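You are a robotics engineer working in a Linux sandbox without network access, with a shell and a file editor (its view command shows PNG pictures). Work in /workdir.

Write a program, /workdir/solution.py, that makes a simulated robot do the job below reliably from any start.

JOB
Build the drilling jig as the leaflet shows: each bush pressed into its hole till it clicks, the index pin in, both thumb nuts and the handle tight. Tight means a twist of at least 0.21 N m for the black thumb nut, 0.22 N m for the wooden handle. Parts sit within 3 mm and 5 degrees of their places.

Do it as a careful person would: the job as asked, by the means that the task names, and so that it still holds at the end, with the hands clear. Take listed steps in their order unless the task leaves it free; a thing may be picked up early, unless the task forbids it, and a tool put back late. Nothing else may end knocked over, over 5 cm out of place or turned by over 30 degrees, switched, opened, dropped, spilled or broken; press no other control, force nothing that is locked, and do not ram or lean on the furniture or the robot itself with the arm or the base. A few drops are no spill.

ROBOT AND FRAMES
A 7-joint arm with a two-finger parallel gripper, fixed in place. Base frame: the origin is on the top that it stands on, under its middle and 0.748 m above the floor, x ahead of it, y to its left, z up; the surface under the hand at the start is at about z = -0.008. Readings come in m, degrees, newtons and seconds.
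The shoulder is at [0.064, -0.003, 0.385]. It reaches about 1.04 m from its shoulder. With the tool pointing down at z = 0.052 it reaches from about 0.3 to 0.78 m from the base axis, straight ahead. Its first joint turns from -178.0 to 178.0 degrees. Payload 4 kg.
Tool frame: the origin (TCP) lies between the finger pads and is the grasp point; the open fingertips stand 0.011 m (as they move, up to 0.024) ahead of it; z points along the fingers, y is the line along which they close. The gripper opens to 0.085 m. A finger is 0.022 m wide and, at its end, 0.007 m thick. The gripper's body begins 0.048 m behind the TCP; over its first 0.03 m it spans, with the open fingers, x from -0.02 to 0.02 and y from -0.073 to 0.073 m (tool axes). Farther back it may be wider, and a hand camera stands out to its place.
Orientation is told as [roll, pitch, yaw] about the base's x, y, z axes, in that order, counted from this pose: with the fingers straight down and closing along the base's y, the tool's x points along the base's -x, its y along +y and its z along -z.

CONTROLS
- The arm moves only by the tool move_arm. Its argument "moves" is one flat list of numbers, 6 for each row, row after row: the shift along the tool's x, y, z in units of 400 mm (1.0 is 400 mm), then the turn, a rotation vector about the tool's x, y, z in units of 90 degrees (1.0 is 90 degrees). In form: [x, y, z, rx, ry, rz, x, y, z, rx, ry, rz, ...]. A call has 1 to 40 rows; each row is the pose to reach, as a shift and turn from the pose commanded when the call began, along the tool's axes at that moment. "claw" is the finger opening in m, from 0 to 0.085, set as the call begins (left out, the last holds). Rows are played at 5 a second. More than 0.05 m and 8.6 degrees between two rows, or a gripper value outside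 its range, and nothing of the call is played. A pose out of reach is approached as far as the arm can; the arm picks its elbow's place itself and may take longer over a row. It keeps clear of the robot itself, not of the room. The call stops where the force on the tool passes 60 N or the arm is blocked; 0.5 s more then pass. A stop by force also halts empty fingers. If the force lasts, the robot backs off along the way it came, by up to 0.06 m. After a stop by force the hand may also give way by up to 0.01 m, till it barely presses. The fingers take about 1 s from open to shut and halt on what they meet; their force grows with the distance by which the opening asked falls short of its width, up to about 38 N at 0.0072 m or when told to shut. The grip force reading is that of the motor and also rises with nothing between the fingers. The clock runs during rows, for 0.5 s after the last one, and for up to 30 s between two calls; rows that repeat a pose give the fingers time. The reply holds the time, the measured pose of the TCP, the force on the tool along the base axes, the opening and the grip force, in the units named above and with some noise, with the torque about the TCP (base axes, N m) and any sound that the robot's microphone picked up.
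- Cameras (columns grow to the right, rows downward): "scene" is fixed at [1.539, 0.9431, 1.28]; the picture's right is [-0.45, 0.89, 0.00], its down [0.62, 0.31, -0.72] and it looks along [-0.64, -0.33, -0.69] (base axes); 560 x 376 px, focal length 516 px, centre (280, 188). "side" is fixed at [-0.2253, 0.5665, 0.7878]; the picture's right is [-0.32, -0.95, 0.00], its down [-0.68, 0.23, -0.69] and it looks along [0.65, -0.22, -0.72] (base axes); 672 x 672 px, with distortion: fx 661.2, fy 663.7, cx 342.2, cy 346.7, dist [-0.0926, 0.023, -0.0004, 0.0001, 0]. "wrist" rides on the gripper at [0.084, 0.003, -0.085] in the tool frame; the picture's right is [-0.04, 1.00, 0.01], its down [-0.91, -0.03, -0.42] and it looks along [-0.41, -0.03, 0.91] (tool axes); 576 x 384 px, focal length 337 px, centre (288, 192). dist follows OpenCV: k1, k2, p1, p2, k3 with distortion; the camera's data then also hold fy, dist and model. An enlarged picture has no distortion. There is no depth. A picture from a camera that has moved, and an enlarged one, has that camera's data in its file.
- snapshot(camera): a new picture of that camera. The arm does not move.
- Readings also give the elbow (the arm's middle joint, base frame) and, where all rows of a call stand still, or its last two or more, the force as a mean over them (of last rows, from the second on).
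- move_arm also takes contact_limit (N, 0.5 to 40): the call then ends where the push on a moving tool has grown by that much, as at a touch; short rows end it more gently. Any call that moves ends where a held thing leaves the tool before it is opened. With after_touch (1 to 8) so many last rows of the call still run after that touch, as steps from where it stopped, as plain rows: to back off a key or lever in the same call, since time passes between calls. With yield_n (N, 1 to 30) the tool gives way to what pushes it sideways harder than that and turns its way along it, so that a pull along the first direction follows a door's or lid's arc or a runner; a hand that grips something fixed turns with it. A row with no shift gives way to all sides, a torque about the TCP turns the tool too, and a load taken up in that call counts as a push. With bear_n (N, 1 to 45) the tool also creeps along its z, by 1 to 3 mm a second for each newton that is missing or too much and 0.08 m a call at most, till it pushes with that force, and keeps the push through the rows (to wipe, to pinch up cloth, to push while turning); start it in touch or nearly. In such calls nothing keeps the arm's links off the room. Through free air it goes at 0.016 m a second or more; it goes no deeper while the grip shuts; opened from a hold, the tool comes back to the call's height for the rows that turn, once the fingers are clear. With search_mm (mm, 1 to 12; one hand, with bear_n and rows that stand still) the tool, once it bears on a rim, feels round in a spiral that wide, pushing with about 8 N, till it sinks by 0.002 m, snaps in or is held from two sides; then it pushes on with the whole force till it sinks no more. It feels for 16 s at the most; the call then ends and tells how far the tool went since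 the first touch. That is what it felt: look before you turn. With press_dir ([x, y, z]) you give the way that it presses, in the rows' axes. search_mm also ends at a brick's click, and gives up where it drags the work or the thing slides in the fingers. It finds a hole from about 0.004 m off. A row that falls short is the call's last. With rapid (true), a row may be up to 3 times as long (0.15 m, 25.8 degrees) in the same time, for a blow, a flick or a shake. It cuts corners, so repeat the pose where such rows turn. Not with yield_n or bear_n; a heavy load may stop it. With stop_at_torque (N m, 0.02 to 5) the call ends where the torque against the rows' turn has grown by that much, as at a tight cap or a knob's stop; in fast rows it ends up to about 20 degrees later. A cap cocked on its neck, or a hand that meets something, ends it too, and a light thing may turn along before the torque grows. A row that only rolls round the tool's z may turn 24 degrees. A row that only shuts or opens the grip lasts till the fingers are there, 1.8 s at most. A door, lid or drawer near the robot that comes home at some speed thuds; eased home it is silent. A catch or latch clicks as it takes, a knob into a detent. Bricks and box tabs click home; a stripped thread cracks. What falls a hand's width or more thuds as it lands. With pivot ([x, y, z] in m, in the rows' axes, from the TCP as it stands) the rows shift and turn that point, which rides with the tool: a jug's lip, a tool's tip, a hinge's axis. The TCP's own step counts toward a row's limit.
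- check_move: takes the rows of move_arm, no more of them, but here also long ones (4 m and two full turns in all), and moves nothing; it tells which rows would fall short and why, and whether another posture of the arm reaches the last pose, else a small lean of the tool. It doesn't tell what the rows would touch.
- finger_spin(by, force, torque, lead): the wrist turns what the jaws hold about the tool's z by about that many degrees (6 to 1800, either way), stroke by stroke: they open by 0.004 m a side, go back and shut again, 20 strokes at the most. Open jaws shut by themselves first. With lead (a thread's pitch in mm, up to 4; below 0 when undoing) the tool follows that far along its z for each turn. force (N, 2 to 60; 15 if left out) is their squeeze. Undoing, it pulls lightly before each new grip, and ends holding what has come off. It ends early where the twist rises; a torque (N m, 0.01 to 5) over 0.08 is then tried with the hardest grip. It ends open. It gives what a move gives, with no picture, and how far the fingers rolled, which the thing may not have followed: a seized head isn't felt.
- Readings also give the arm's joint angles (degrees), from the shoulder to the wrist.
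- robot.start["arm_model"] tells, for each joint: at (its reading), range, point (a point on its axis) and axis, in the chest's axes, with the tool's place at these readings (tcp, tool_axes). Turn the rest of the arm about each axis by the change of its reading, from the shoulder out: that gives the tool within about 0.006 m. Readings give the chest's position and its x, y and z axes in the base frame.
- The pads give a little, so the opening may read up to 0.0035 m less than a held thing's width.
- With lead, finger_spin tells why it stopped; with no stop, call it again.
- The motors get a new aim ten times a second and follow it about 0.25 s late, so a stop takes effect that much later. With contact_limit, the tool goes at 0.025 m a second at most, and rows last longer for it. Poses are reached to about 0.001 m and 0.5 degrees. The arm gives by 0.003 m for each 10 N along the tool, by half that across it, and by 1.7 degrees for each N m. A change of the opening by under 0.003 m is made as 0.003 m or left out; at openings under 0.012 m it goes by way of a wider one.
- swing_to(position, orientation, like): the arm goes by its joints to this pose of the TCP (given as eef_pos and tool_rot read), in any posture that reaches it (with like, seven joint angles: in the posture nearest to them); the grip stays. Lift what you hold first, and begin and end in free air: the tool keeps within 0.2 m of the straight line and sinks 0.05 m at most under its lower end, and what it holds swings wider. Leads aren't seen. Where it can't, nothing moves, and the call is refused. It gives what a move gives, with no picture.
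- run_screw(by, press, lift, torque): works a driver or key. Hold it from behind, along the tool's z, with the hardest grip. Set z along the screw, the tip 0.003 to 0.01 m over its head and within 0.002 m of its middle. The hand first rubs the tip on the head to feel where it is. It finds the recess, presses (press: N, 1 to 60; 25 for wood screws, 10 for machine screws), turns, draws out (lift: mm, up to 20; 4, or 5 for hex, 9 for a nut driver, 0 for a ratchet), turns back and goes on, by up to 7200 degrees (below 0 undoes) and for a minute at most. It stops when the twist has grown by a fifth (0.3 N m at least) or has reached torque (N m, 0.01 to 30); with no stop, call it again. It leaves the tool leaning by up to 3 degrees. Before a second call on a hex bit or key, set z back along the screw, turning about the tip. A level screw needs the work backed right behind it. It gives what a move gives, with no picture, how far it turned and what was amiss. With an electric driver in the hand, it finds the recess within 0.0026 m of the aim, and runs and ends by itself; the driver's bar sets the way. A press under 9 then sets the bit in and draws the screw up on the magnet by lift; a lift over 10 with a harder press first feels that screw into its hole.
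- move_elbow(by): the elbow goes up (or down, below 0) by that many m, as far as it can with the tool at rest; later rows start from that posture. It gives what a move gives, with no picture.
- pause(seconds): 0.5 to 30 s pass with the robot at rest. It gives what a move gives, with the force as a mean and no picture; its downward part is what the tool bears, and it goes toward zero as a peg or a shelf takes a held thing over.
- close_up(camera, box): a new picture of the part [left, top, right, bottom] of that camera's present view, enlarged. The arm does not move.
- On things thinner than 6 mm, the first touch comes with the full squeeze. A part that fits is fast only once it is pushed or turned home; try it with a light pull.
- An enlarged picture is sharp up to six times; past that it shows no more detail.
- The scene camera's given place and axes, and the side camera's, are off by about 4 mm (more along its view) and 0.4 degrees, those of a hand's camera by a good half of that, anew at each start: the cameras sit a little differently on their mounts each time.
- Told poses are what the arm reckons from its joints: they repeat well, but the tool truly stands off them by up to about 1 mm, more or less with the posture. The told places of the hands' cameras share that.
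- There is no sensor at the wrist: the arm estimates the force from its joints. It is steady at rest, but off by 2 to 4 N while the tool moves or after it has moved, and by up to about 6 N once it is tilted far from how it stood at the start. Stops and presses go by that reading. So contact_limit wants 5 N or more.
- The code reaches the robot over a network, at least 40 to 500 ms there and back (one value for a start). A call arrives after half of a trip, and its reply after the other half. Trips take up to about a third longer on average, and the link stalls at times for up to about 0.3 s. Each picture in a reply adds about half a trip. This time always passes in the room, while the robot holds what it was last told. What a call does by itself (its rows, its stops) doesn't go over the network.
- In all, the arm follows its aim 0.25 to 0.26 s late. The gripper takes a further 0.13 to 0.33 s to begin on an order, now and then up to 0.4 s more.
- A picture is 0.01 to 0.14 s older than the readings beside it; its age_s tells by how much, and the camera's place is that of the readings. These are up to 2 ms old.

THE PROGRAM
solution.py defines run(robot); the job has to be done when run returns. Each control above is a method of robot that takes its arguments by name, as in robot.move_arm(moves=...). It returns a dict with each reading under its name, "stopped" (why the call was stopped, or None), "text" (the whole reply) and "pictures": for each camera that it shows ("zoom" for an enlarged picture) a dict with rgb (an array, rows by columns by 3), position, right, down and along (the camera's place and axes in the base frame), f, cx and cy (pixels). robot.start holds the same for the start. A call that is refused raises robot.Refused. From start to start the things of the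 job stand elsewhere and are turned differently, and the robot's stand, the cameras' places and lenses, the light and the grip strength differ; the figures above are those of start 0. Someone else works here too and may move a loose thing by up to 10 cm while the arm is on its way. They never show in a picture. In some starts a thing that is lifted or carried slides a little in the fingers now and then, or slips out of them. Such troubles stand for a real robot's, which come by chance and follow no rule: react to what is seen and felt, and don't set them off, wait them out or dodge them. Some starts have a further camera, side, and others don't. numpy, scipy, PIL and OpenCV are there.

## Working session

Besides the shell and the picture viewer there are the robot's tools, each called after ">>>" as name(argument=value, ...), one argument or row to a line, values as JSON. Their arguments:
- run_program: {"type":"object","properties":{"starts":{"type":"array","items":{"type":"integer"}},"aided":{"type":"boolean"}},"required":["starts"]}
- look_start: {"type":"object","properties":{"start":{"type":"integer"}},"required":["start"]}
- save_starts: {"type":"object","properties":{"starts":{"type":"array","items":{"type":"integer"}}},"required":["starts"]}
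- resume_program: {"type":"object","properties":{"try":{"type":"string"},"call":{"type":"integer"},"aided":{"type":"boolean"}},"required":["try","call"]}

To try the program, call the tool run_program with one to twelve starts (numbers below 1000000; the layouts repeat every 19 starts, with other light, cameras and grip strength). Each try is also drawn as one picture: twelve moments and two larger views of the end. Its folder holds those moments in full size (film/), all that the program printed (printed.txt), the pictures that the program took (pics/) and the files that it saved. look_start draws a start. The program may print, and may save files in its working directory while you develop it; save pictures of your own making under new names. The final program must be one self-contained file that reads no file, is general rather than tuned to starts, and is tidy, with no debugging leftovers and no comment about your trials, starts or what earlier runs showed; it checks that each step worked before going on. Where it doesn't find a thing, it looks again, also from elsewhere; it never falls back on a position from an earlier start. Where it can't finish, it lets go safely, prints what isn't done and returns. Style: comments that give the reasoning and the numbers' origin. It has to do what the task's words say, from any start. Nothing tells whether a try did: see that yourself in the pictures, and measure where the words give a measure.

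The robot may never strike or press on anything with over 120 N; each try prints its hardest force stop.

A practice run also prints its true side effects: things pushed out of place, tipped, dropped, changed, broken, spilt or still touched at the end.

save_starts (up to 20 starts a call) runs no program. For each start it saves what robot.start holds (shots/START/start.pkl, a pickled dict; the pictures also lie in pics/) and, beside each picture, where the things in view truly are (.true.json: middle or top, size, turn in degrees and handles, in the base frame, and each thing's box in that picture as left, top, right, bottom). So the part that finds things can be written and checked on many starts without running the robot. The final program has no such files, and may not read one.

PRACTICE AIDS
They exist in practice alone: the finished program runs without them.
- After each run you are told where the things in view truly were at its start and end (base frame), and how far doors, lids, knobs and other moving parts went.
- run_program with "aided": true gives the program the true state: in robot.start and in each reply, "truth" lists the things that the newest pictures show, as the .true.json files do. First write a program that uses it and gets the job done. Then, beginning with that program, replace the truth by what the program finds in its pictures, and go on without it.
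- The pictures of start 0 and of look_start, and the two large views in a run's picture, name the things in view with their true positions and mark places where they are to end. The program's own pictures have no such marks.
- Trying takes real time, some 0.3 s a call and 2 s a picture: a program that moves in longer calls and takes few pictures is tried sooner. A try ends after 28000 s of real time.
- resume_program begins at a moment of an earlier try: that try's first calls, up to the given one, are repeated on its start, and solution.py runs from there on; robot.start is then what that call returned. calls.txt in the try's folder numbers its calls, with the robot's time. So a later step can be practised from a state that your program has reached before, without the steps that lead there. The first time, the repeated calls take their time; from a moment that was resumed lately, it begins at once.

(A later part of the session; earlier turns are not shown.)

```bash
cd /workdir && cat src/30_shapes.py src/35_grips.py
```

```text
# ---------------------------------------------------------------------------
# What the things look like. Sizes are in mm here, measured in enlarged pictures. A shape's
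# origin is the middle of its underside as it sits in the finished jig.
# ---------------------------------------------------------------------------


def block_of(x, y, low, high, at=(0, 0), is_round=False):
    return Solid(pose(np.array([*at, (low + high) / 2]) * MM),
                 (x / 2 * MM, y / 2 * MM, (high - low) / 2 * MM), is_round)


def placed(solids, T):
    return [Solid(T @ s.T, s.half, s.is_round) for s in solids]


def ring_edges(centre, radius, spacing=1.5 * MM):
    angles = circle(max(8, int(2 * np.pi * radius / spacing)))
    return centre + heading(angles) * radius, heading(angles + np.pi / 2)


def line_edges(a, b, spacing=1.5 * MM):
    n = max(1, int(norm(b - a) / spacing))
    return a + (b - a) * ((np.arange(n) + 0.5) / n)[:, None], np.tile(unit(b - a), (n, 1))


def moved_edges(T, points, tangents):
    return apply(T, points), tangents @ axes_of(T).T


def joined(edges):
    return tuple(np.concatenate(part) for part in zip(*edges))


class Turned:
    """A solid of revolution, given by its section (radius, height) from the bottom bore up."""

    def __init__(self, section, solids):
        self.section, self.solids = np.array(section) * MM, solids
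        self.radius, self.height = self.section.max(0)

    def edges(self, eye):
        """Points and tangents of the rims and outlines seen from eye, all in its own frame."""
        start, end = self.section, np.roll(self.section, -1, 0)
        normals = unit((end - start)[:, ::-1] * [1, -1])
        levels = (normals * start).sum(1) - normals[:, 1] * eye[2]
        found = []
        for k, (radius, z) in enumerate(start):
            if radius > 0:
                points, tangents = ring_edges(UP * z, radius)
                outward = points[:, :2] @ eye[:2] / radius
                before, after = (normals[j, 0] * outward > levels[j] for j in (k - 1, k))
                sharp = normals[k - 1] @ normals[k] < 0.5
                shows = before | after if sharp else before ^ after
                found.append((points[shows], tangents[shows]))
            span = normals[k, 0] * norm(eye[:2])
            if abs(levels[k]) < abs(span) and k < len(start) - 1:
                for side in (-1, 1):
                    out = heading(bearing(eye) + side * np.arccos(levels[k] / span))
                    found.append(line_edges(out * radius + UP * z,
                                            out * end[k, 0] + UP * end[k, 1]))
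        points, tangents = joined(found)
        sight = points + unit(eye - points) * np.geomspace(0.4 * MM, self.height, 24)[:, None, None]
        shows = ~self.contains(sight).any(0)
        return points[shows], tangents[shows]

    def contains(self, points):
        r, z = norm(points[..., :2]), points[..., 2]
        outer = np.interp(z, self.section[1:-1, 1], self.section[1:-1, 0], left=0, right=0)
        return (r < outer - 0.1 * MM) & (r > self.section[-1, 0] + 0.1 * MM)


class Flat:
    """A thing with flat faces.

    Each of edges is ((points, tangents), normal, normal) and shows when one of these two
    faces does. Each of sides is (pose at rest, a, b): in that pose a long edge runs level
    along x from a to b, and the thing can be found by it.
    """

    def __init__(self, edges, solids, sides):
        self.points, self.tangents = joined([edge[0] for edge in edges])
        self.normals = np.concatenate([np.tile(e[1:], (len(e[0][0]), 1, 1)) for e in edges])
        self.solids, self.sides = solids, sides
        self.radius, _, self.height = solids[0].corners().max(0)

    def edges(self, eye):
        shows = (self.normals @ unit(eye - self.points)[..., None] > 0.1).any((1, 2))
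        return self.points[shows], self.tangents[shows]


class Assembly:
    """Shapes that are fast to one another, as (shape, pose), and solids that lie on them."""

    def __init__(self, members, covers):
        self.members, self.covers = members, covers
        self.radius, self.height = members[0][0].radius, members[0][0].height
        self.solids = self.solids_without(None)

    def solids_without(self, member):
        return self.covers + [solid for m in self.members if m is not member
                              for solid in placed(m[0].solids, m[1])]

    def edges(self, eye):
        found = []
        for member in self.members:
            shape, T = member
            points, tangents = moved_edges(T, *shape.edges(apply(inverse(T), eye)))
            shows = ~behind(self.solids_without(member), points, eye)
            found.append((points[shows], tangents[shows]))
        return joined(found)


def board(length, width, height, rests, holes=(), bore=0):
    """A board that may rest on so many of these: its face, its long side, its end."""
    body, edges, sides = block_of(length, width, 0, height), [], []
    for k in range(3):
        along, a, b = np.roll(np.eye(3), k, 0)
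        for faces in itertools.product((a, -a), (b, -b)):
            ends = origin(body.T) + (sum(faces) + [-along, along]) * body.half
            edges.append((line_edges(*ends, 4 * MM), *faces))
    for hole, (z, face) in itertools.product(holes, ((0, -UP), (height, UP))):
        edges.append((ring_edges(np.array([*hole, z]) * MM, bore / 2 * MM), face, face))
    for R in (np.eye(3), turn(EX, np.pi / 2), np.roll(np.eye(3), 1, 1))[:rests]:
        x, y, z = np.abs(R) @ body.half
        rest = pose(UP * z, R) @ inverse(body.T)
        sides += [(rest, *np.array([(-x, edge, 2 * z), (x, edge, 2 * z)])) for edge in (-y, y)]
    return Flat(edges, [body], sides)


def bush(bore):
    return Turned([(bore / 2, 0), (6, 0), (6, 16), (9, 16), (9, 28), (bore / 2, 28)],
                  [block_of(12, 12, 0, 16, is_round=True), block_of(18, 18, 16, 28, is_round=True)])


def open_fingers():
    """The edges that the hand camera sees on the open fingers, in the tool's frame."""
    lines = np.array([((-11, 0.07, -6), (-11, 0.07, -34)), ((-6, 0, 0), (6, 0, 0)),
                      ((11, 2, -3.3), (11, 5.5, -3.3)), ((11, 1.47, -5), (11, 1.47, -34)),
                      ((11, 6.6, -14), (11, 6.6, -34)), ((11, 2.5, -37.3), (11, 6, -37.3))])
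    lines = lines * MM + [0, FULL_OPENING / 2, fingertip(FULL_OPENING)]
    return Flat([(line_edges(*line * [1, side, 1], 0.8 * MM), EX, EX)
                 for line in lines for side in (-1, 1)], [block_of(22, 100, 0, 11)], [])


PLATE_TOP, STUD_TOP = 24 * MM, 62 * MM
HOLES = [(-112 + 32 * k, -35) for k in range(8)]
STUDS = [(-85, 35), (0, 35), (85, 35)]
STUD = Turned([(0, 0), (4, 0), (4, 37), (3.1, 37.9), (3.1, 38), (0, 38)],
              [block_of(8, 8, 0, 38, is_round=True)])

# The leaflet's page is 420 x 300 mm and leans back by 30 degrees on a foot and two struts.
# In the page's frame x runs to the right and y up from the middle of its lower edge. Its
# "from above" panel draws the finished jig about this point, at this scale.
PAGE = pose(UP * 4 * MM, turn(EX, 60 * DEG))
DRAWING_AT, DRAWING_SCALE = np.array([100, 44.5]), 0.525


def leaflet():
    drawn = [(DRAWING_AT + np.multiply(at, DRAWING_SCALE), np.multiply(size, DRAWING_SCALE))
             for at, size in (((0, 0), (280, 130)), (STUDS[1], (250, 36)))]
    edges, sides = [], []
    for at, size in [((0, 150), (420, 300))] + drawn:
        square = np.array([(-1, -1, 0), (1, -1, 0), (1, 1, 0), (-1, 1, 0)]) / 2
        c = apply(PAGE, (square * [*size, 0] + [*at, 0]) * MM)
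        edges += [(line_edges(c[k - 1], c[k], size[0] / 40 * MM), z_axis(PAGE), z_axis(PAGE))
                  for k in range(4)]
        sides += [(pose(), c[0], c[1]), (pose(), c[3], c[2])]
    stand = [block_of(424, 192, 0, 5, (0, 99)), block_of(270, 90, 0, 150, (0, 140))]
    return Flat(edges, placed([block_of(424, 304, -6, 1, (0, 150))], PAGE) + stand, sides[:4])


@dataclass(eq=False)
class Kind:
    name: str
    shape: object
    colour: str = ""
    grip_at: float = 0.0  # height of the middle of the band that the pads take it by
    grip_width: float = 0.0
    grip_depth: float = 0.0  # how far the fingertips go past that middle
    rests: tuple = ()  # the ways it can lie: its axis' tilt, and its origin's height
    max_lean: float = 0.0  # of the tool against the part's axis, when it is fitted


def part_kind(name, shape, colour, grip, rests, max_lean):
    return Kind(name, shape, colour, *np.array(grip) * MM,
                np.array([(0, 0), *rests]) * [DEG, MM], max_lean * DEG)


ON_ITS_SIDE = (79.4, 5.9), (90, 9)  # with the shank's end on the table, or in the air
GOLD = part_kind("gold bush", bush(8), "gold", (23, 18, 7.5), [*ON_ITS_SIDE, (180, 28)], 55)
SILVER = part_kind("silver bush", bush(5), "grey", (23, 18, 7.5), [*ON_ITS_SIDE, (180, 28)], 55)
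PIN = part_kind("index pin", Turned(
    [(0, 0), (6, 0), (6, 16), (9, 16), (9, 38.5), (7.5, 40), (0, 40)],
    [block_of(12, 12, 0, 16, is_round=True), block_of(18, 18, 16, 40, is_round=True)]),
    "red", (30, 18, 11), [*ON_ITS_SIDE, (180, 40)], 55)
SPACER = part_kind("spacer", Turned(
    [(4.5, 0), (13, 0), (13, 8), (4.5, 8)], [block_of(26, 26, 0, 8, is_round=True)]),
    "grey", (4, 26, 3), [], 40)
NUT = part_kind("thumb nut", Turned(
    [(4.2, 0), (9, 0), (9, 6), (14.8, 6), (14.8, 18), (4.2, 18)],
    [block_of(30, 30, 0, 18, is_round=True)]),
    "black", (12, 29.5, 7), [(90, 14.5), (180, 18)], 50)
HANDLE = part_kind("handle", Turned(
    [(4.2, 0), (12, 0), (12, 22), (14, 30), (20, 40), (20, 54), (16, 58.5), (9, 62), (0, 62)],
    [block_of(26, 26, 0, 30, is_round=True), block_of(40, 40, 30, 62, is_round=True)]),
    "wood", (47, 40, 9), [(79, 11.8), (180, 62)], 55)
FENCE = part_kind("fence", board(250, 36, 18, 2, [(x, 0) for x, _ in STUDS], 9.2),
                  "wood", (9, 36, 7), [], 30)
PLATE = Kind("jig plate", board(280, 130, 24, 1, HOLES, 12.2))
BLOCK = Kind("drilled block", board(164, 94, 22, 3), colour="wood")
LEAFLET = Kind("leaflet", leaflet())
TURNED_KINDS = (GOLD, SILVER, PIN, SPACER, NUT, HANDLE)
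FLAT_KINDS = (LEAFLET, PLATE, FENCE, BLOCK)


def middle(kind, T):
    return origin(T) + z_axis(T) * kind.shape.height / 2


def at_rest(kind, tilt, yaw, spot):
    """The pose of a part with its middle over spot, in the rest that is nearest to that tilt."""
    tilt, height = min(kind.rests, key=lambda rest: abs(rest[0] - tilt))
    R = turn(UP, yaw) @ turn(EY, tilt)
    return pose(spot + UP * height - R[..., 2] * [1, 1, 0] * kind.shape.height / 2, R)


def underside(kind, T):
    """The height of what a thing at rest stands on."""
    if kind in TURNED_KINDS:
        return T[2, 3] - at_rest(kind, tilt_of(T), 0, np.zeros(3))[2, 3]
    return apply(T, kind.shape.solids[-1].corners())[:, 2].min()


def tilt_of(T):
    return np.arccos(np.clip(T[..., 2, 2], -1, 1))


THREAD, PITCH = 7.5 * MM, 1.25 * MM  # a nut that is just put on has six turns of M8 to go


@dataclass(eq=False)
class Seat:
    """The place of a part in the jig. Poses and heights are in the plate's frame."""
    kind: Kind
    name: str
    T: np.ndarray
    filled: bool = False  # a part has been put there
    fast: bool = False  # it has clicked, or taken the torque
    done: bool = False  # and it was felt at its height

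    def __post_init__(self):
        self.in_hole, self.screwed = self.kind in (GOLD, SILVER, PIN), self.kind in (NUT, HANDLE)
        self.mouth = PLATE_TOP if self.in_hole else STUD_TOP  # where the part begins to go in
        self.floor = np.clip(self.T[2, 3], PLATE_TOP, PLATE_TOP + FENCE.shape.height)  # beside it


def seats_for(hole_kinds):
    """All seats in the order of the leaflet's steps, with the heights of their undersides."""
    def seat(kind, where, at, height):
        return Seat(kind, f"the {kind.name} {where}", pose(np.r_[at, height] * MM))

    outer = {"on the left stud": STUDS[0], "on the right stud": STUDS[2]}
    return [*(seat(kind, f"in hole {k + 1}", at, 8) for kind in (GOLD, SILVER, PIN)
              for k, at in enumerate(HOLES) if hole_kinds[k] is kind),
            seat(FENCE, "on the studs", STUDS[1], 24),
            *(seat(SPACER, where, at, 42) for where, at in outer.items()),
            *(seat(NUT, where, at, 50) for where, at in outer.items()),
            seat(HANDLE, "on the middle stud", STUDS[1], 42)]


def jig_shape(seats):
    """The plate with its studs and the parts put on it. Those on studs have play."""
    members = [(PLATE.shape, pose())] + [(STUD, pose(np.r_[at, 24] * MM)) for at in STUDS]
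    covers = []
    for seat in seats:
        if seat.in_hole and seat.done:
            members.append((seat.kind.shape, seat.T))
        elif seat.filled:
            covers += placed(seat.kind.shape.solids, seat.T)
    return Assembly(members, covers)


# ---------------------------------------------------------------------------
# Grips. A hold is the pose of a part in the tool's frame.
# ---------------------------------------------------------------------------

TIP_GAP = 1.5 * MM  # kept under the fingertips: the tool stands up to 1 mm off its reading


def pinches(centre, depth, width, headings, leans):
    """Tool poses that pinch level across centre, and their leans.

    The tool leans about the line of the pinch, by each of leans (degrees) toward each of
    the headings. The pads' lowest corners are depth below the centre, and the centre is in
    the middle of what the pads cover at its height.
    """
    towards, lean = (a.ravel() for a in np.meshgrid(headings, np.multiply(leans, DEG)))
    R = turn(UP, towards) @ turn(EY, -lean) @ TOOL_DOWN
    ahead, lean = heading(towards) * np.copysign(1, lean)[:, None], np.abs(lean) + 1e-6
    back = depth * np.tan(lean)
    front = np.minimum((depth + 0.1 * MM) / np.tan(lean), 2 * PAD_HALF_WIDTH / np.cos(lean) - back)
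    tip = (centre + ahead * (PAD_HALF_WIDTH * np.cos(lean) - (front - back) / 2)[:, None]
           + UP * (PAD_HALF_WIDTH * np.sin(lean) - depth)[:, None])
    return pose(tip - R[..., 2] * fingertip(width), R), lean




def holds_of(kind, T, endwise):
    """The holds in which a part at rest can be taken: by its band, or else by its two ends."""
    centre = middle(kind, T) if endwise else apply(T, UP * kind.grip_at)
    line, width = (T[:, 2], kind.shape.height) if endwise else (T[:, 1], kind.grip_width)
    tools, _ = pinches(centre, min(kind.grip_depth, centre[2] - underside(kind, T) - TIP_GAP),
                       width, bearing(line) + np.array([-90, 90]) * DEG, range(-60, 61, 5))
    return inverse(tools) @ T, width


def lean_of(T):
    return np.pi - tilt_of(T)


def kept_above(tools, opening, floor):
    """The tool poses, raised as far as it takes to keep the fingers off a floor."""
    return shifted(tools, UP * (floor + TIP_GAP - tip_height(tools, opening)).clip(0)[..., None])


def descents(tools, *heights):
    """Ways that lead straight down through these heights above the tool poses."""
    return np.stack([shifted(tools, UP * np.expand_dims(height, -1)) for height in heights], -3)
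```

```bash
cd /workdir && cat src/40_vision.py
```

```text
# ---------------------------------------------------------------------------
# Seeing. Things are found and measured by their edges, which hold in any light; colour
# only tells apart the kinds of one shape.
# ---------------------------------------------------------------------------

DIRECTIONS = 12  # edges are sorted into so many directions


def sample(image, uv):
    """The image at pixel positions uv, interpolated."""
    flat = uv.reshape(len(uv), -1, 2).astype(np.float32)
    values = cv2.remap(image, flat, None, cv2.INTER_LINEAR, borderMode=cv2.BORDER_REPLICATE)
    return values.reshape(uv.shape[:-1] + image.shape[2:])


class Picture:
    """A picture without distortion. T is the camera's pose (right, down, along)."""

    def __init__(self, rgb, T, f, centre):
        self.rgb, self.T, self.f, self.centre = rgb.astype(np.float32), T, f, np.array(centre)
        self.size = np.array(rgb.shape[1::-1])
        self.covered = np.zeros(rgb.shape[:2], np.uint8)  # where the hand is in the way
        self._maps, self._windows = None, {}
        fine = self.rgb - cv2.GaussianBlur(self.rgb, (0, 0), 1.5)
        self.grain = max(0.5, float(np.median(norm(fine))))

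    @property
    def eye(self):
        return origin(self.T)

    def depth(self, points):
        return np.maximum((points - self.eye) @ z_axis(self.T), 1e-3)

    def pixel_size(self, point):
        return self.depth(point) / self.f

    def project(self, points):
        across = (points - self.eye) @ self.T[:3, :2]
        return self.centre + self.f * across / self.depth(points)[..., None]

    def on_level(self, uv, z):
        ray = (uv - self.centre) / self.f @ self.T[:3, :2].T + z_axis(self.T)
        return self.eye + ray * ((z - self.eye[2]) / np.minimum(ray[..., 2], -1e-3))[..., None]

    def pixels(self, uv):
        """Row and column indices for uv, and which of them are in plain view."""
        whole = np.rint(uv).astype(int)
        inside = whole.clip(2, self.size - 3)
        index = inside[..., 1], inside[..., 0]
        return index, (inside == whole).all(-1) & (self.covered[index] == 0)

    def shows(self, points):
        return self.pixels(self.project(points))[1]

    def cover_hand(self, T, opening):
        for side in (-1, 1):
            self.fill(self.covered, apply(T, finger_corners(opening) * [1, side, 1]))
        balls = hand_balls(opening)
        for centre, radius in zip(ball_centres(T, balls), balls[:, 3]):
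            if 10 * MM < radius < self.depth(centre) - 10 * MM:
                rim = heading(circle(12)) @ turn_onto(UP, unit(self.eye - centre)).T
                self.fill(self.covered, centre + rim * radius * 1.1)

    def fill(self, mask, points):
        """Marks in mask what the hull of the points covers."""
        a, b = np.triu_indices(len(points))
        points = np.linspace(points[a], points[b], 8).reshape(-1, 3)
        points = points[self.depth(points) > 0.02]
        if len(points):
            hull = cv2.convexHull(np.rint(self.project(points)).astype(np.int32))
            cv2.fillConvexPoly(mask, hull, 1)

    def reduced(self, point, pixel_size):
        """This picture with pixels of about that size at the point."""
        k = max(1, int(round(pixel_size / self.pixel_size(point))))
        w, h = self.size // k

        def shrink(image):
            return cv2.resize(image[:h * k, :w * k], (w, h), interpolation=cv2.INTER_AREA)

        small = Picture(shrink(self.rgb), self.T, self.f / k, (self.centre + 0.5) / k - 0.5)
        small.covered = shrink(self.covered)
        return small

    def from_above(self, level, pixel_size):
        """This picture as if taken straight down, with pixels of that size on the level."""
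        height = self.eye[2] - level
        corners = self.on_level(self.size * [(0, 0), (0, 1), (1, 0), (1, 1)], level) - self.eye
        low, high = np.sort(corners.clip(-1.4 * height, 1.4 * height), 0)[[0, -1]]
        x, y = np.meshgrid(np.arange(low[0], high[0], pixel_size),
                           np.arange(high[1], low[1], -pixel_size))
        ground = self.eye + np.stack([x, y, np.full_like(x, -height)], -1)
        source = self.reduced(self.on_level(self.size / 2, level), pixel_size * 0.7)
        top = Picture(sample(source.rgb, source.project(ground)), pose(self.eye, turn(EX, np.pi)),
                      height / pixel_size, np.array([-low[0], high[1]]) / pixel_size)
        top.covered, top.grain = np.uint8(~self.shows(ground)), source.grain
        return top

    def normals(self, points, tangents):
        along = unit(self.project(points + tangents * 0.1 * MM) - self.project(points))
        return along[..., ::-1] * [1, -1]

    def edge_maps(self):
        """For each direction a map that is near 1 on and beside the edges that run so.

        An edge is a slope that is much steeper than the slope round it, which leaves out
        soft shadows and the gleam on round metal.
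        """
        if self._maps is None:
            patch = grid(range(-5, 6), range(-5, 6), [0]).reshape(11, 11, 3)
            slopes = []
            for angle in circle(DIRECTIONS) / 2:
                across, along = patch @ heading(angle), patch @ heading(angle + np.pi / 2)
                fine, wide = (across * np.exp(-(across / width) ** 2 / 2 - along ** 2 / 8)
                              for width in (0.8, 2.2))
                fine, wide = (cv2.filter2D(self.rgb, -1, k / (k * across).sum()) for k in (fine, wide))
                slopes.append(np.minimum(norm(fine), 2 * norm(fine - wide)))
            steepest = cv2.dilate(np.max(slopes, 0), np.ones((3, 3), np.uint8)) + 1e-3
            self._maps = np.stack([np.minimum(1, 3.5 * cv2.GaussianBlur(
                self.clarity(slope) * (slope / steepest) ** 8, (0, 0), 1.5)) for slope in slopes])
        return self._maps

    def clarity(self, slope):
        """How far a slope stands out from the grain, from 0 to 1."""
        return slope ** 3 / (slope ** 3 + (0.6 + 0.55 * self.grain) ** 3)

    def directions(self, points, tangents):
        angles = bearing(self.normals(points, tangents))
        return np.rint(angles / np.pi * DIRECTIONS).astype(int) % DIRECTIONS

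    def best_offset(self, points, tangents, offsets):
        """Of these offsets in space, the one that lays the most of these edges on seen ones."""
        index, seen = self.pixels(self.project(points + offsets[:, None]))
        gain = (self.edge_maps()[(self.directions(points, tangents), *index)] - 0.3) * seen
        return gain.sum(1).max(), offsets[gain.sum(1).argmax()]

    def best_shift(self, points, tangents, span):
        """Likewise for every other shift in the picture within span pixels, which is quicker."""
        if span not in self._windows:
            gain = (self.edge_maps() - 0.3) * (self.covered == 0)
            self._windows[span] = np.lib.stride_tricks.sliding_window_view(
                np.pad(gain, ((0,), (span,), (span,))), (2 * span + 1,) * 2, (1, 2))[..., ::2, ::2]
        index = self.directions(points, tangents), *self.pixels(self.project(points))[0]
        evidence = np.tensordot(self.lengths(points, tangents), self._windows[span][index], 1)
        _, most, _, at = cv2.minMaxLoc(evidence)
        return most, 2 * np.array(at) - span

    def lengths(self, points, tangents):
        """How much of each piece of edge is left after foreshortening."""
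        return norm(np.cross(tangents, unit(points - self.eye))).astype(np.float32)

    def nearest_edges(self, points, tangents, reach):
        """The edge next to each point, sought across it: its place, normal and weight."""
        uv, normals = self.project(points), self.normals(points, tangents)
        reach = max(2.0, reach / self.pixel_size(points.mean(0)))
        steps = np.arange(-np.ceil(reach) - 6, np.ceil(reach) + 6.1, 0.5)
        strips = (uv[:, None, None] + normals[:, None, None] * steps[:, None, None]
                  + (normals[:, ::-1] * [1, -1])[:, None, None] * np.arange(-2.5, 3)[:, None])
        profiles = sample(self.rgb, strips).mean(2)
        fine, wide = (2 * ndimage.gaussian_filter1d(profiles, width, 1, order=1, mode="nearest")
                      for width in (1.6, 4.4))
        slope = np.minimum(1.3 * norm(fine), 2 * norm(fine - wide))
        crest = (slope >= np.roll(slope, 1, 1)) & (slope > np.roll(slope, -1, 1))
        clarity = self.clarity(slope)
        merit = (crest * clarity * slope ** 0.5 * np.exp(-(steps / reach) ** 2)
                 * (np.abs(steps) <= reach))
        rows, best = np.arange(len(uv)), merit.argmax(1).clip(1, len(steps) - 2)
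        a, b, c = (slope[rows, best + k] for k in (-1, 0, 1))
        offset = steps[best] + 0.25 * ((c - a) / np.maximum(2 * b - a - c, 1e-6)).clip(-1, 1)
        weight = clarity[rows, best] * (merit[rows, best] > 0)
        return uv + normals * offset[:, None], normals, weight


def seen_edges(picture, shape, T, screens):
    """The shape's edges, in its own frame, that the picture should show with it at T."""
    points, tangents = shape.edges(apply(inverse(T), picture.eye))
    there = apply(T, points)
    shows = picture.shows(there) & ~behind(screens, there, picture.eye)
    return points[shows], tangents[shows]


def share_in_view(picture, shape, T, screens):
    facing = shape.edges(apply(inverse(T), picture.eye))[0]
    return len(seen_edges(picture, shape, T, screens)[0]) / max(len(facing), 1)


def fit(picture, shape, place, spreads, reaches, screens=()):
    """Finds the numbers x for which the shape, at the pose place(x), lies on its edges.

    spreads are the expected sizes of x. Each round seeks the edges within the next of
    reaches. Returns x and the share of the edges in view that were found where they belong.
    """
    spreads = np.array(spreads)
    x = np.zeros(len(spreads))
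    for reach in reaches:
        points, tangents = seen_edges(picture, shape, place(x), screens)
        if len(points) < 8:
            return x, 0.0
        there, along = moved_edges(place(x), points, tangents)
        uv, normals, clarity = picture.nearest_edges(there, along, reach)
        slack = max(0.5, reach / 4 / picture.pixel_size(there.mean(0)))

        def misses(x):
            return ((picture.project(apply(place(x), points)) - uv) * normals).sum(1) / slack

        for _ in range(5):  # Gauss-Newton steps that give little weight to stray edges
            miss = misses(x)
            slopes = np.stack([misses(x + step) - miss for step in np.diag(spreads) / 100], 1) * 100
            weighted = slopes.T * clarity / (1 + miss ** 2) / 4
            x = x - spreads * np.linalg.solve(weighted @ slopes + np.eye(len(x)),
                                              weighted @ miss + x / spreads)
    return x, float(np.mean(clarity * (np.abs(misses(x)) < 2)))


def slid(T, x, about):
    """T shifted by x[:3] and turned by x[3] about the vertical through a point."""
    return pose(about + x[:3], turn(UP, x[3])) @ pose(-about) @ T


def refine(picture, shape, T, reach, screens=(), rise=0.3 * MM):
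    """The pose near T at which a thing at rest fits the picture, and how well it fits."""
    def place(x):
        return slid(T, x, apply(T, UP * shape.height / 2))

    x, share = fit(picture, shape, place, [reach, reach, rise, reach / shape.radius],
                   np.geomspace(reach, 0.8 * MM, 4), screens)
    return place(x), share


def track(picture, shape, T, span, screens, rise):
    """As refine, for a thing that may be as far as span from T."""
    centre, steps = apply(T, UP * shape.height / 2), np.linspace(-span, span, 17)
    coarse = picture.reduced(centre, span / 12)
    edges, guesses = seen_edges(picture, shape, T, screens), []
    for angle in np.linspace(-1, 1, 7) * min(span / shape.radius, 10 * DEG):
        turned = slid(T, np.r_[0, 0, 0, angle], centre)
        evidence, offset = coarse.best_offset(*moved_edges(turned, *edges), grid(steps, steps, [0]))
        guesses.append((evidence, shifted(turned, offset)))
    return refine(picture, shape, best_of(guesses), max(span / 4, 1.6 * MM), screens, rise)


def track_in_hand(picture, tool, kind, T):
    """Likewise for a held part at T in the tool's frame. It can slide and swivel on the pads.

    Seen along its axis a part hardly shows a swivel, so one is believed only where it fits
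    clearly better than none.
    """
    pivot = tool @ pose(apply(T, UP * kind.grip_at))
    steps = np.arange(-7.5, 7.6, 0.5) * MM
    coarse = picture.reduced(origin(pivot), 0.3 * MM)

    def guess(swivel):
        turned = pivot @ pose(axes=turn(EY, swivel)) @ inverse(pivot) @ tool @ T
        edges = moved_edges(turned, *seen_edges(picture, kind.shape, turned, ()))
        evidence, offset = coarse.best_offset(*edges, grid(steps, [0], steps) @ axes_of(tool).T)
        return evidence, shifted(turned, offset)

    def fitted(start, swivel, margin):
        def place(x):
            return pivot @ small_pose(x) @ inverse(pivot) @ start

        spreads = np.r_[np.array([1, 0.3, 1]) * MM, np.array([0.1, swivel, 0.1]) * DEG]
        x, share = fit(picture, kind.shape, place, spreads, np.geomspace(1.3, 0.5, 4) * MM)
        return share - margin, (inverse(tool) @ place(x), share)

    swivels = np.linspace(-1, 1, 21) * (10 if kind is FENCE else 30) * DEG
    return best_of([fitted(tool @ T, 0.2, 0), fitted(guess(0)[1], 0.2, 0.05),
                    fitted(best_of(map(guess, swivels)), 2, 0.16)])


def camera_error(picture, tool):
    """How the hand camera truly sits against its told pose, from where it sees the fingers.

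    The task gives that error as a good half of 4 mm (more along the view) and 0.4 degrees.
    """
    fingers, across = open_fingers(), np.arange(-6, 6.1, 0.6) * MM
    offsets = grid(across, across, across[::2] * 1.7) @ axes_of(picture.T).T
    offset = picture.best_offset(*moved_edges(tool, fingers.points, fingers.tangents), offsets)[1]
    rough = inverse(picture.T) @ shifted(picture.T, -offset)

    def place(x):
        return picture.T @ inverse(picture.T @ rough @ small_pose(x)) @ tool

    x, share = fit(picture, fingers, place, [2 * MM] * 3 + [0.15 * DEG] * 3, [0.8 * MM] * 3)
    return rough @ small_pose(x), share


def colours_of(picture, kind, T):
    """The colour names that suit the thing at T. Ratios of channels outlast the lighting."""
    if isinstance(kind.shape, Turned):
        centre = apply(T, UP * kind.grip_at)
        across = turn_onto(UP, unit(picture.eye - centre))
        points = centre + heading(circle(24)) @ across.T * kind.grip_width * 0.3
    else:
        points = apply(T, np.linspace(-EX, EX, 40) * kind.shape.radius + UP * kind.shape.height / 2)
    points = points[picture.shows(points)]
    if not len(points):
        return {""}
    r, g, b = np.median(sample(picture.rgb, picture.project(points)), 0) + 1
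    white = np.percentile(picture.rgb[::4, ::4, 1], 90)
    tests = {"red": g / r < 0.58, "gold": g / r > 0.6 and b / g < 0.66 and b / r < 0.65,
             "wood": 0.6 < g / r < 1 and 0.45 < b / g < 0.88 and b / r < 0.8,
             "grey": b / r > 0.75 and g > 0.4 * white, "black": b / r > 0.75 and g < 0.65 * white}
    return {name for name, holds in tests.items() if holds} | {""}


def straight_edges(picture):
    """The longest straight edges in the picture, as pairs of pixel positions."""
    detector = cv2.createLineSegmentDetector(quant=1.0)
    found = [detector.detect(picture.rgb[..., k].astype(np.uint8))[0] for k in (0, 2)]
    ends = np.concatenate([np.zeros((0, 2, 2))]
                          + [f.reshape(-1, 2, 2) for f in found if f is not None])
    ends = ends[picture.pixels(ends.mean(1))[1]]
    return ends[np.argsort(-norm(ends[:, 0] - ends[:, 1]))[:70]]


def find_flat(picture, kind, shape, level, lines, screens):
    """Seeks a flat thing: each straight edge is tried as one of its long sides.

    Returns its pose, the share of its edges that show, and the share that is in view.
    """
    guesses = []
    for (rest, start, end), ends in itertools.product(kind.shape.sides, [*lines, *lines[:, ::-1]]):
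        a, b = picture.on_level(ends, level + start[2])
        length, seen_length = norm(end - start), norm(b - a)
        if not 0.25 * length < seen_length < length + 20 * MM or norm(a - SHOULDER) > 1.3:
            continue
        T = pose((a + b) / 2, turn(UP, bearing(b - a))) @ pose(-(start + end) / 2) @ rest
        points, tangents = moved_edges(T, *kind.shape.edges(apply(inverse(T), picture.eye)))
        play = abs(length - seen_length) / 2 + 4 * MM
        slides = np.arange(-play, play, 4 * MM)[:, None] * unit(b - a)
        evidence, slide = picture.best_offset(points[::2], tangents[::2], slides)
        guesses.append((evidence, shifted(T, slide)))
    results = [(None, 0.0, 0.0)]
    for evidence, T in sorted(guesses, key=lambda guess: -guess[0])[:6]:
        if evidence > 5 and kind.colour in colours_of(picture, kind, T):
            T, share = refine(picture, shape, T, 6 * MM, screens, rise=4 * MM)
            results.append((T, share, share_in_view(picture, shape, T, screens)))
    return max(results, key=lambda result: (result[1] - 0.4) * result[2])


def find_spots(picture, level, known):
    """Places where something small stands out from its ground, and how much, plainest first.

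    A wide median filter keeps long edges and soft shadows but wipes out small things.
    """
    pixel = 1.4 * MM
    top = picture.from_above(level + 9 * MM, pixel)
    ground = cv2.medianBlur(top.rgb.astype(np.uint8), int(0.04 / pixel) * 2 + 1)
    taken = cv2.dilate(top.covered, np.ones((11, 11), np.uint8))
    for solid in known:
        top.fill(taken, Solid(solid.T, np.array(solid.half) + 3 * MM).corners())
    contrast = np.minimum(norm(cv2.GaussianBlur(top.rgb, (0, 0), 0.8) - ground), 60)
    edges = top.edge_maps().max(0)
    salience = np.sqrt(cv2.GaussianBlur(contrast * (1 - taken), (0, 0), 6 * MM / pixel)
                       * cv2.GaussianBlur(edges * (1 - taken), (0, 0), 9 * MM / pixel))
    peaks = (salience == ndimage.maximum_filter(salience, int(0.03 / pixel))) & (salience > 1)
    rows, columns = np.nonzero(peaks & (taken == 0))
    spots = top.on_level(np.stack([columns, rows], -1), level + 9 * MM) - UP * 9 * MM
    return sorted(zip(spots, salience[rows, columns]), key=lambda spot: -spot[1])


def identify(picture, spot, kinds, screens):
    """Which turned part rests near spot, and how: (kind, pose, share of its edges found)."""
    picture = picture.reduced(spot, 0.27 * MM)

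    def guess(kind, tilt, yaw):
        T = at_rest(kind, tilt, yaw, spot)
        edges = moved_edges(T, *kind.shape.edges(apply(inverse(T), picture.eye)))
        span = 8 * MM + max(kind.shape.radius, kind.shape.height / 3)
        evidence, shift = picture.best_shift(*edges, int(span / picture.pixel_size(spot)))
        centre = middle(kind, T)
        moved = picture.on_level(picture.project(centre) + shift, centre[2])
        return evidence, kind, shifted(T, moved - centre)

    guesses = []
    for kind in kinds:
        for tilt, _ in kind.rests:
            yaws = circle(1 if np.sin(tilt) < 0.5 else 72 if kind is HANDLE else 40)
            ring = [guess(kind, tilt, yaw) for yaw in yaws]
            evidence = np.array([g[0] for g in ring])
            peaks = evidence == ndimage.maximum_filter1d(evidence, 3, mode="wrap")
            guesses += itertools.compress(ring, peaks)
    guesses.sort(key=lambda g: -g[0])
    suiting = (g for g in guesses[:70] if g[1].colour in colours_of(picture, *g[1:]))
    results = [(0.0, (None, None, 0.0))]
    for _, kind, T in itertools.islice(suiting, 8):
        T, share = refine(picture, kind.shape, T, 1.6 * MM, screens)
        edges = moved_edges(T, *seen_edges(picture, kind.shape, T, screens))
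        if share_in_view(picture, kind.shape, T, screens) > 0.6:
            results.append(((share - 0.4) * picture.lengths(*edges).sum(), (kind, T, share)))
    return best_of(results)
```

```bash
cd /workdir && cat src/50_arm.py src/60_bench.py
```

```text
# ---------------------------------------------------------------------------
# The robot's controls.
# ---------------------------------------------------------------------------

ROW_TIME = 0.2
TOUCH = 6.0  # N; the force reading is off by up to 4 N while the arm moves
CREEP = 0.008  # m/s; a stop comes 0.25 s late, which then adds about 4 N


@dataclass(eq=False)
class Thing:
    kind: Kind
    T: np.ndarray


class Refusal(Setback):
    """The robot would not take a call."""


def picture_of(data, error=np.eye(4), tint=1.0):
    axes = Rotation.from_matrix(np.c_[data["right"], data["down"], data["along"]]).as_matrix()
    return Picture(np.minimum(data["rgb"] / tint, 255), pose(data["position"], axes) @ error,
                   data["f"], (data["cx"] - 0.5, data["cy"] - 0.5))


class Arm:
    """The controls in terms of poses, the latest readings, and what the fingers hold."""

    def __init__(self, robot):
        self.robot = robot
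        self.load = None  # the held Thing, with its pose in the tool's frame
        self.sounds = ""
        self.call("pause", seconds=0.5)
        self.lens = picture_of(robot.snapshot(camera="wrist")["pictures"]["wrist"])
        self.told_mount = inverse(self.T) @ self.lens.T
        self.camera_error, self.tint = np.eye(4), np.ones(3)  # until they are measured

    def call(self, control, **arguments):
        try:
            reply = getattr(self.robot, control)(**arguments)
        except self.robot.Refused as refusal:
            raise Refusal(f"{control} was refused: {refusal}") from refusal
        turned = Rotation.from_euler("xyz", reply["tool_rot"], degrees=True).as_matrix()
        self.T = pose(reply["eef_pos"], turned @ TOOL_DOWN)
        self.q = np.array(reply["joint angles"]) * DEG
        self.width, self.stopped = reply["gripper_width"], reply["stopped"] or ""
        self.force = np.array(reply["contact_force"])
        self.sounds += str(reply.get("heard", ""))
        if self.load and ("left the tool" in self.stopped or self.width < 3 * MM):
            name, self.load = self.load.kind.name, None
            raise Setback(f"the {name} slipped out of the fingers")
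        return reply

    def move(self, T, speed=0.12, limit=None):
        """Goes straight to T, or until the push has grown by limit. Tells if it got there."""
        step = inverse(self.T) @ T
        twist = Rotation.from_matrix(axes_of(step)).as_rotvec()
        count = int(min(39, max(norm(origin(step)) / speed / ROW_TIME, norm(twist) / (6 * DEG)))) + 1
        rows = np.linspace(0, np.r_[origin(step) / 0.4, twist / (90 * DEG)], count + 1)[1:]
        options = {"contact_limit": limit} if limit else {}
        self.call("move_arm", moves=rows.ravel().tolist(), **options)
        return not self.stopped

    def shift(self, by, speed=0.12, limit=None):
        return self.move(shifted(self.T, by), speed, limit)

    def settle(self, T):
        """Goes to T and takes out the millimetre or so that a single move leaves."""
        for _ in range(4):
            self.move(T, 0.06)
            left = inverse(self.T) @ T
            if norm(origin(left)) < 0.25 * MM and np.abs(axes_of(left) - np.eye(3)).max() < 0.2 * DEG:
                return
        if norm(origin(left)) > 2 * MM:
            raise Setback("the arm did not get to its place")

    def set_opening(self, opening):
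        if abs(opening - self.width) > 1 * MM:
            self.call("move_arm", moves=[0.0] * 6, claw=float(opening))

    def swing(self, goal, stride):
        """A straight joint move, in parts short enough that swing_to adds no detour."""
        count = int(np.abs(goal - self.q).max() / stride) + 1
        for q in np.linspace(self.q, goal, count + 1)[1:]:
            T = forward(q)[0]
            angles = Rotation.from_matrix(axes_of(T) @ TOOL_DOWN).as_euler("xyz", degrees=True)
            self.call("swing_to", position=origin(T).tolist(), orientation=angles.tolist(),
                      like=(q / DEG).tolist())
            if self.stopped:
                raise Setback(f"the arm was stopped on its way: {self.stopped}")

    def balls(self):
        """The hand and its load as they are now."""
        balls = hand_balls(self.width)
        return np.vstack([balls, load_balls(self.load.kind, self.load.T)]) if self.load else balls

    def picture(self, point=None, radius=1.0):
        """An enlarged picture of what is within radius of the point, or of the whole view."""
        size = self.lens.size
        centre = half = size / 2
        if point is not None:
            self.lens.T = self.T @ self.told_mount @ self.camera_error
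            half = size * np.clip(radius / self.lens.pixel_size(point) / size[1], 1 / 12, 1 / 2)
            centre = self.lens.project(point).clip(half, size - half)
        box = np.rint(np.r_[centre - half, centre + half]).astype(int).tolist()
        data = self.robot.close_up(camera="wrist", box=box)["pictures"]["zoom"]
        picture = picture_of(data, self.camera_error, self.tint)
        self.T = picture.T @ inverse(self.told_mount @ self.camera_error)  # the newest reading
        picture.cover_hand(self.T, self.width)
        return picture


def load_balls(kind, T):
    """Points on a part at pose T, as balls of no size, 12 mm apart at the most."""
    points = []
    for solid in placed(kind.shape.solids, T):
        x, y, z = (np.linspace(-h, h, int(h / (6 * MM)) + 2) for h in solid.half)
        plan = heading(circle(12))[:, :2] * x[-1] if solid.is_round else itertools.product(x, y)
        points.append(apply(solid.T, [(*p, height) for p in plan for height in z]))
    return np.pad(np.concatenate(points), ((0, 0), (0, 1)))


# ---------------------------------------------------------------------------
# The bench: what lies where, and the looking that keeps that up to date.
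# ---------------------------------------------------------------------------

TALLEST_THING = 0.28  # the leaflet, with the table's height in doubt
CAMERA_DOWN = np.array([EY, EX, -UP]).T
# A thing is looked at 8 degrees above the picture's middle, clear of the fingertips.
GAZE = pose(axes=turn(EX, 8 * DEG))
# Shares of a thing's edges: a true find shows 0.8 and more of them, a chance one under 0.7.
FOUND, STILL_THERE = 0.76, 0.6


class Missing(Exception):
    """A thing was not found in a search of the whole table."""


class Bench:
    def __init__(self, arm):
        self.arm, self.rng = arm, np.random.default_rng(0)
        self.table, self.table_felt = 0.0, False  # the robot stands on it, about
        self.things = []
        self.ground = []  # places where something has stood, so that there is table there
        self.jig = jig_shape([])
        self.free_height = TALLEST_THING + 0.1  # to which the hand rises before it travels on

    def all(self, kind):
        return [thing for thing in self.things if thing.kind is kind]

    def the(self, kind):
        """A thing of that kind; it is looked for if none is known."""
        self.search([kind])
        if not self.all(kind):
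            raise Missing(f"no {kind.name} is to be seen")
        return self.all(kind)[0]

    def add(self, kind, T):
        self.things.append(Thing(kind, T))
        self.ground.append(origin(T))
        return self.things[-1]

    def forget(self, thing):
        self.things = [other for other in self.things if other is not thing]

    def shape(self, kind):
        return self.jig if kind is PLATE else kind.shape

    def solids(self, without=None):
        return [solid for thing in self.things if thing is not without
                for solid in placed(self.shape(thing.kind).solids, thing.T)]

    def screens(self, without=None):
        """All that can stand in the camera's way, apart from the hand."""
        load = self.arm.load
        held = placed(load.kind.shape.solids, self.arm.T @ load.T) if load else []
        return STAND + self.solids(without) + held

    def room(self, floor=0.0):
        return Room(self.table + (floor if self.all(LEAFLET) else TALLEST_THING), self.solids())

    # -- Getting about --

    def rise(self):
        left = self.free_height - self.arm.T[2, 3]
        if left > 3 * MM:
            self.arm.shift(UP * left, 0.06)

    def travel(self, q):
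        """Goes to a posture. With the floor raised so, it also clears parts not yet seen."""
        self.rise()
        self.free_height = -np.inf
        for refusals in range(4):
            stops = self.room(floor=20 * MM).route(self.arm.q, q, self.arm.balls(), self.rng, refusals)
            if stops is None:
                break
            with suppress(Refusal):
                for stop in stops:
                    self.arm.swing(stop, (60 - 12 * refusals) * DEG)
                self.free_height = self.arm.T[2, 3]
                return
        raise Setback("there is no clear way for the arm")

    def go(self, ways, opening, dislike=0.0):
        """Travels to the beginning of the best of the ways, and returns its index.

        Along the way the fingers are that far open.
        """
        q, cost = self.room().rate(ways, hand_balls(opening), self.arm.q)
        best = np.argmin(cost + dislike)
        if np.isinf((cost + dislike)[best]):
            raise Setback("the arm cannot get there")
        self.rise()
        if not self.arm.load and opening < self.arm.width:
            self.arm.set_opening(opening)
        self.travel(q[best])
        if not self.arm.load:
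            self.arm.set_opening(opening)
        return best

    def view(self, point, distance, slants, headings=circle(12), of=None):
        """Aims the camera at a point from one of the slants (degrees), the earlier the better.

        A little chance in the choice lets a second look come from elsewhere.
        """
        towards, rank, farther = grid(headings, range(len(slants)), (0, 0.3)).T
        R = turn(UP, towards) @ turn(EY, -np.take(slants, rank.astype(int)) * DEG) @ CAMERA_DOWN
        eyes = point - R[..., 2] * distance * (1 + farther[:, None])
        patch, solids = point + heading(circle(8)) * 15 * MM, STAND + self.solids(of)
        hidden = behind(solids, patch, eyes[:, None]).mean(1)
        tools = pose(eyes, R) @ inverse(self.arm.told_mount @ GAZE)
        self.go(tools[:, None], FULL_OPENING,
                0.3 * rank + 5 * (hidden + farther) + 0.3 * self.rng.random(len(tools)))

    # -- Finding things --

    def search(self, kinds, rounds=3):
        """Looks over the table, near the hand first, until all of these kinds are known."""
        focus = np.r_[origin(self.arm.T)[:2], self.table]
        foot = np.r_[SHOULDER[:2], self.table]
        for round_ in range(rounds):
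            # Three rings of views 0.3 m apart cover all that the arm can reach. Each round
            # looks from between the last one's views, and heeds fainter spots.
            points = [foot + heading(bearing(focus - foot) + angle + round_ * 2.4 / count) * radius
                      for radius, count in ((0.24, 5), (0.5, 10), (0.77, 14))
                      for angle in circle(count)]
            for point in sorted(points, key=lambda p: norm(p - focus))[:14 + 6 * round_]:
                missing = [kind for kind in kinds if len(self.all(kind)) < kinds.count(kind)]
                if not missing:
                    return
                with suppress(Setback):
                    if missing[0] in TURNED_KINDS:
                        self.view(point, 0.42, (20, 30, 10, -15))
                        self.take_stock(3.0 - 0.6 * round_)
                    else:
                        self.view(point, 0.56, (10, 0, 20))
                        self.take_stock(np.inf)

    def take_stock(self, faintest=3.0):
        """Notes the flat things in the present view, and the small ones that stand out so."""
        picture = self.arm.picture()
        for kind in FLAT_KINDS:
            self.note_flat(picture, kind)
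        for spot, salience in find_spots(picture, self.table, self.screens())[:16 * self.table_felt]:
            known = any(solid.distance(spot + UP * 6 * MM) < 4 * MM for solid in self.screens())
            if salience > faintest and not known and norm((spot - SHOULDER)[:2]) < 1.02:
                self.note_part(spot)

    def note_flat(self, picture, kind):
        """Checks a known flat thing against the picture, or seeks an unknown one in it."""
        shape = self.shape(kind)
        for thing in self.all(kind):
            if share_in_view(picture, shape, thing.T, self.screens(thing)) < 0.55:
                return
            with suppress(Setback):
                return self.check(thing, picture, 10 * MM)
        T, share, in_view = find_flat(picture, kind, shape, self.table, straight_edges(picture),
                                      self.screens())
        if share > FOUND + 0.05 and in_view > 0.6:
            self.add(kind, T)

    def note_part(self, spot):
        kind, T, share = identify(self.arm.picture(spot + UP * 12 * MM, 50 * MM), spot,
                                  TURNED_KINDS, self.screens())
        if share < FOUND:
            return None
        self.things = [thing for thing in self.things if thing.kind in FLAT_KINDS
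                       or norm(middle(thing.kind, thing.T) - middle(kind, T)) > 15 * MM]
        return self.add(kind, T)

    def check(self, thing, picture, span=6 * MM):
        """Measures a thing anew in the picture, or forgets it if it is no longer there."""
        rise = 0.3 if thing.kind in TURNED_KINDS else 1 if self.table_felt else 5
        thing.T, share = track(picture, self.shape(thing.kind), thing.T, span, self.screens(thing),
                               rise * MM)
        if share < STILL_THERE:
            self.forget(thing)
            raise Setback(f"the {thing.kind.name} is not where it was")

    def inspect(self, thing):
        """Takes a close look at a loose part and at what is round it."""
        centre = middle(thing.kind, thing.T)
        if thing.kind in FLAT_KINDS:
            self.view(centre, 0.3, (15, 25, 5, 35), of=thing)
            self.check(thing, self.arm.picture(), 10 * MM)
            found = thing
        else:
            self.view(centre, 0.22, (30, 20, 40, 10, -15, 50, -30), of=thing)
            self.forget(thing)
            found = self.note_part(np.r_[centre[:2], underside(thing.kind, thing.T)])
        self.take_stock()
        if found not in self.all(thing.kind):
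            raise Setback(f"the {thing.kind.name} is not where it was")
        return found

    # -- Measuring --

    def calibrate(self):
        """Measures how the hand camera truly sits."""
        arm = self.arm
        self.rise()
        arm.set_opening(FULL_OPENING)
        picture = arm.picture()
        picture.covered[:] = 0
        error, share = camera_error(picture, arm.T)
        if share < 0.85:
            self.view(origin(arm.T) * [1, 1, 0], 0.56, (10, 0, 20))  # for another background
            raise Setback("the camera does not see the fingers clearly")
        arm.camera_error = arm.camera_error @ error

    def hover(self, point, height, opening=0.0):
        """Brings the fingertips over a point of the jig, upright if the arm reaches so far."""
        tools, leans = pinches(point, 0, opening, circle(12), (0, 8, 16, 25))
        self.go(descents(tools, height, 3 * MM), opening, 8 * leans)

    def feel_table(self):
        """Measures the table's height with a touch on the plate."""
        self.hover(apply(self.inspect(self.the(PLATE)).T, UP * PLATE_TOP), 30 * MM)
        if self.arm.shift(-UP * 55 * MM, CREEP, TOUCH):
            raise Setback("the plate was not felt where it was seen")
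        self.table, self.table_felt = tip_height(self.arm.T, 0) - PLATE_TOP, True
        for thing in self.things:
            thing.T[2, 3] += self.table - underside(thing.kind, thing.T)

    def read_leaflet(self):
        """The kind of part for each hole, from the colours in the "from above" drawing."""
        leaflet = self.the(LEAFLET)
        facing = bearing(leaflet.T[:, 1]) + np.linspace(-0.9, 0.9, 7)
        self.view(apply(leaflet.T @ PAGE, (0.04, 0.1, 0)), 0.42, (35, 25, 15, 5), facing, leaflet)
        self.check(leaflet, self.arm.picture(), 20 * MM)
        # A head is drawn 9.5 mm wide; a ring at 3.4 mm misses both its rim and its bore.
        dots = np.pad(DRAWING_AT + np.multiply(HOLES, DRAWING_SCALE), ((0, 0), (0, 1)))
        rings = apply(leaflet.T @ PAGE, (dots[:, None] + heading(circle(16)) * 3.4) * MM)
        picture = self.arm.picture(rings.mean((0, 1)), 65 * MM)
        paper = np.percentile(picture.rgb, 85, (0, 1))
        r, g, b = (np.median(sample(picture.rgb, picture.project(rings)), 1) / paper).T
        kinds = list(np.where(g / r < 0.62, PIN, np.where(b / r < 0.72, GOLD, SILVER)))
        if not picture.shows(rings).all() or kinds.count(PIN) != 1:
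            raise Setback("the leaflet could not be read")
        self.arm.tint = self.arm.tint * paper / paper[1]  # white paper shows the light's colour
        return kinds
```

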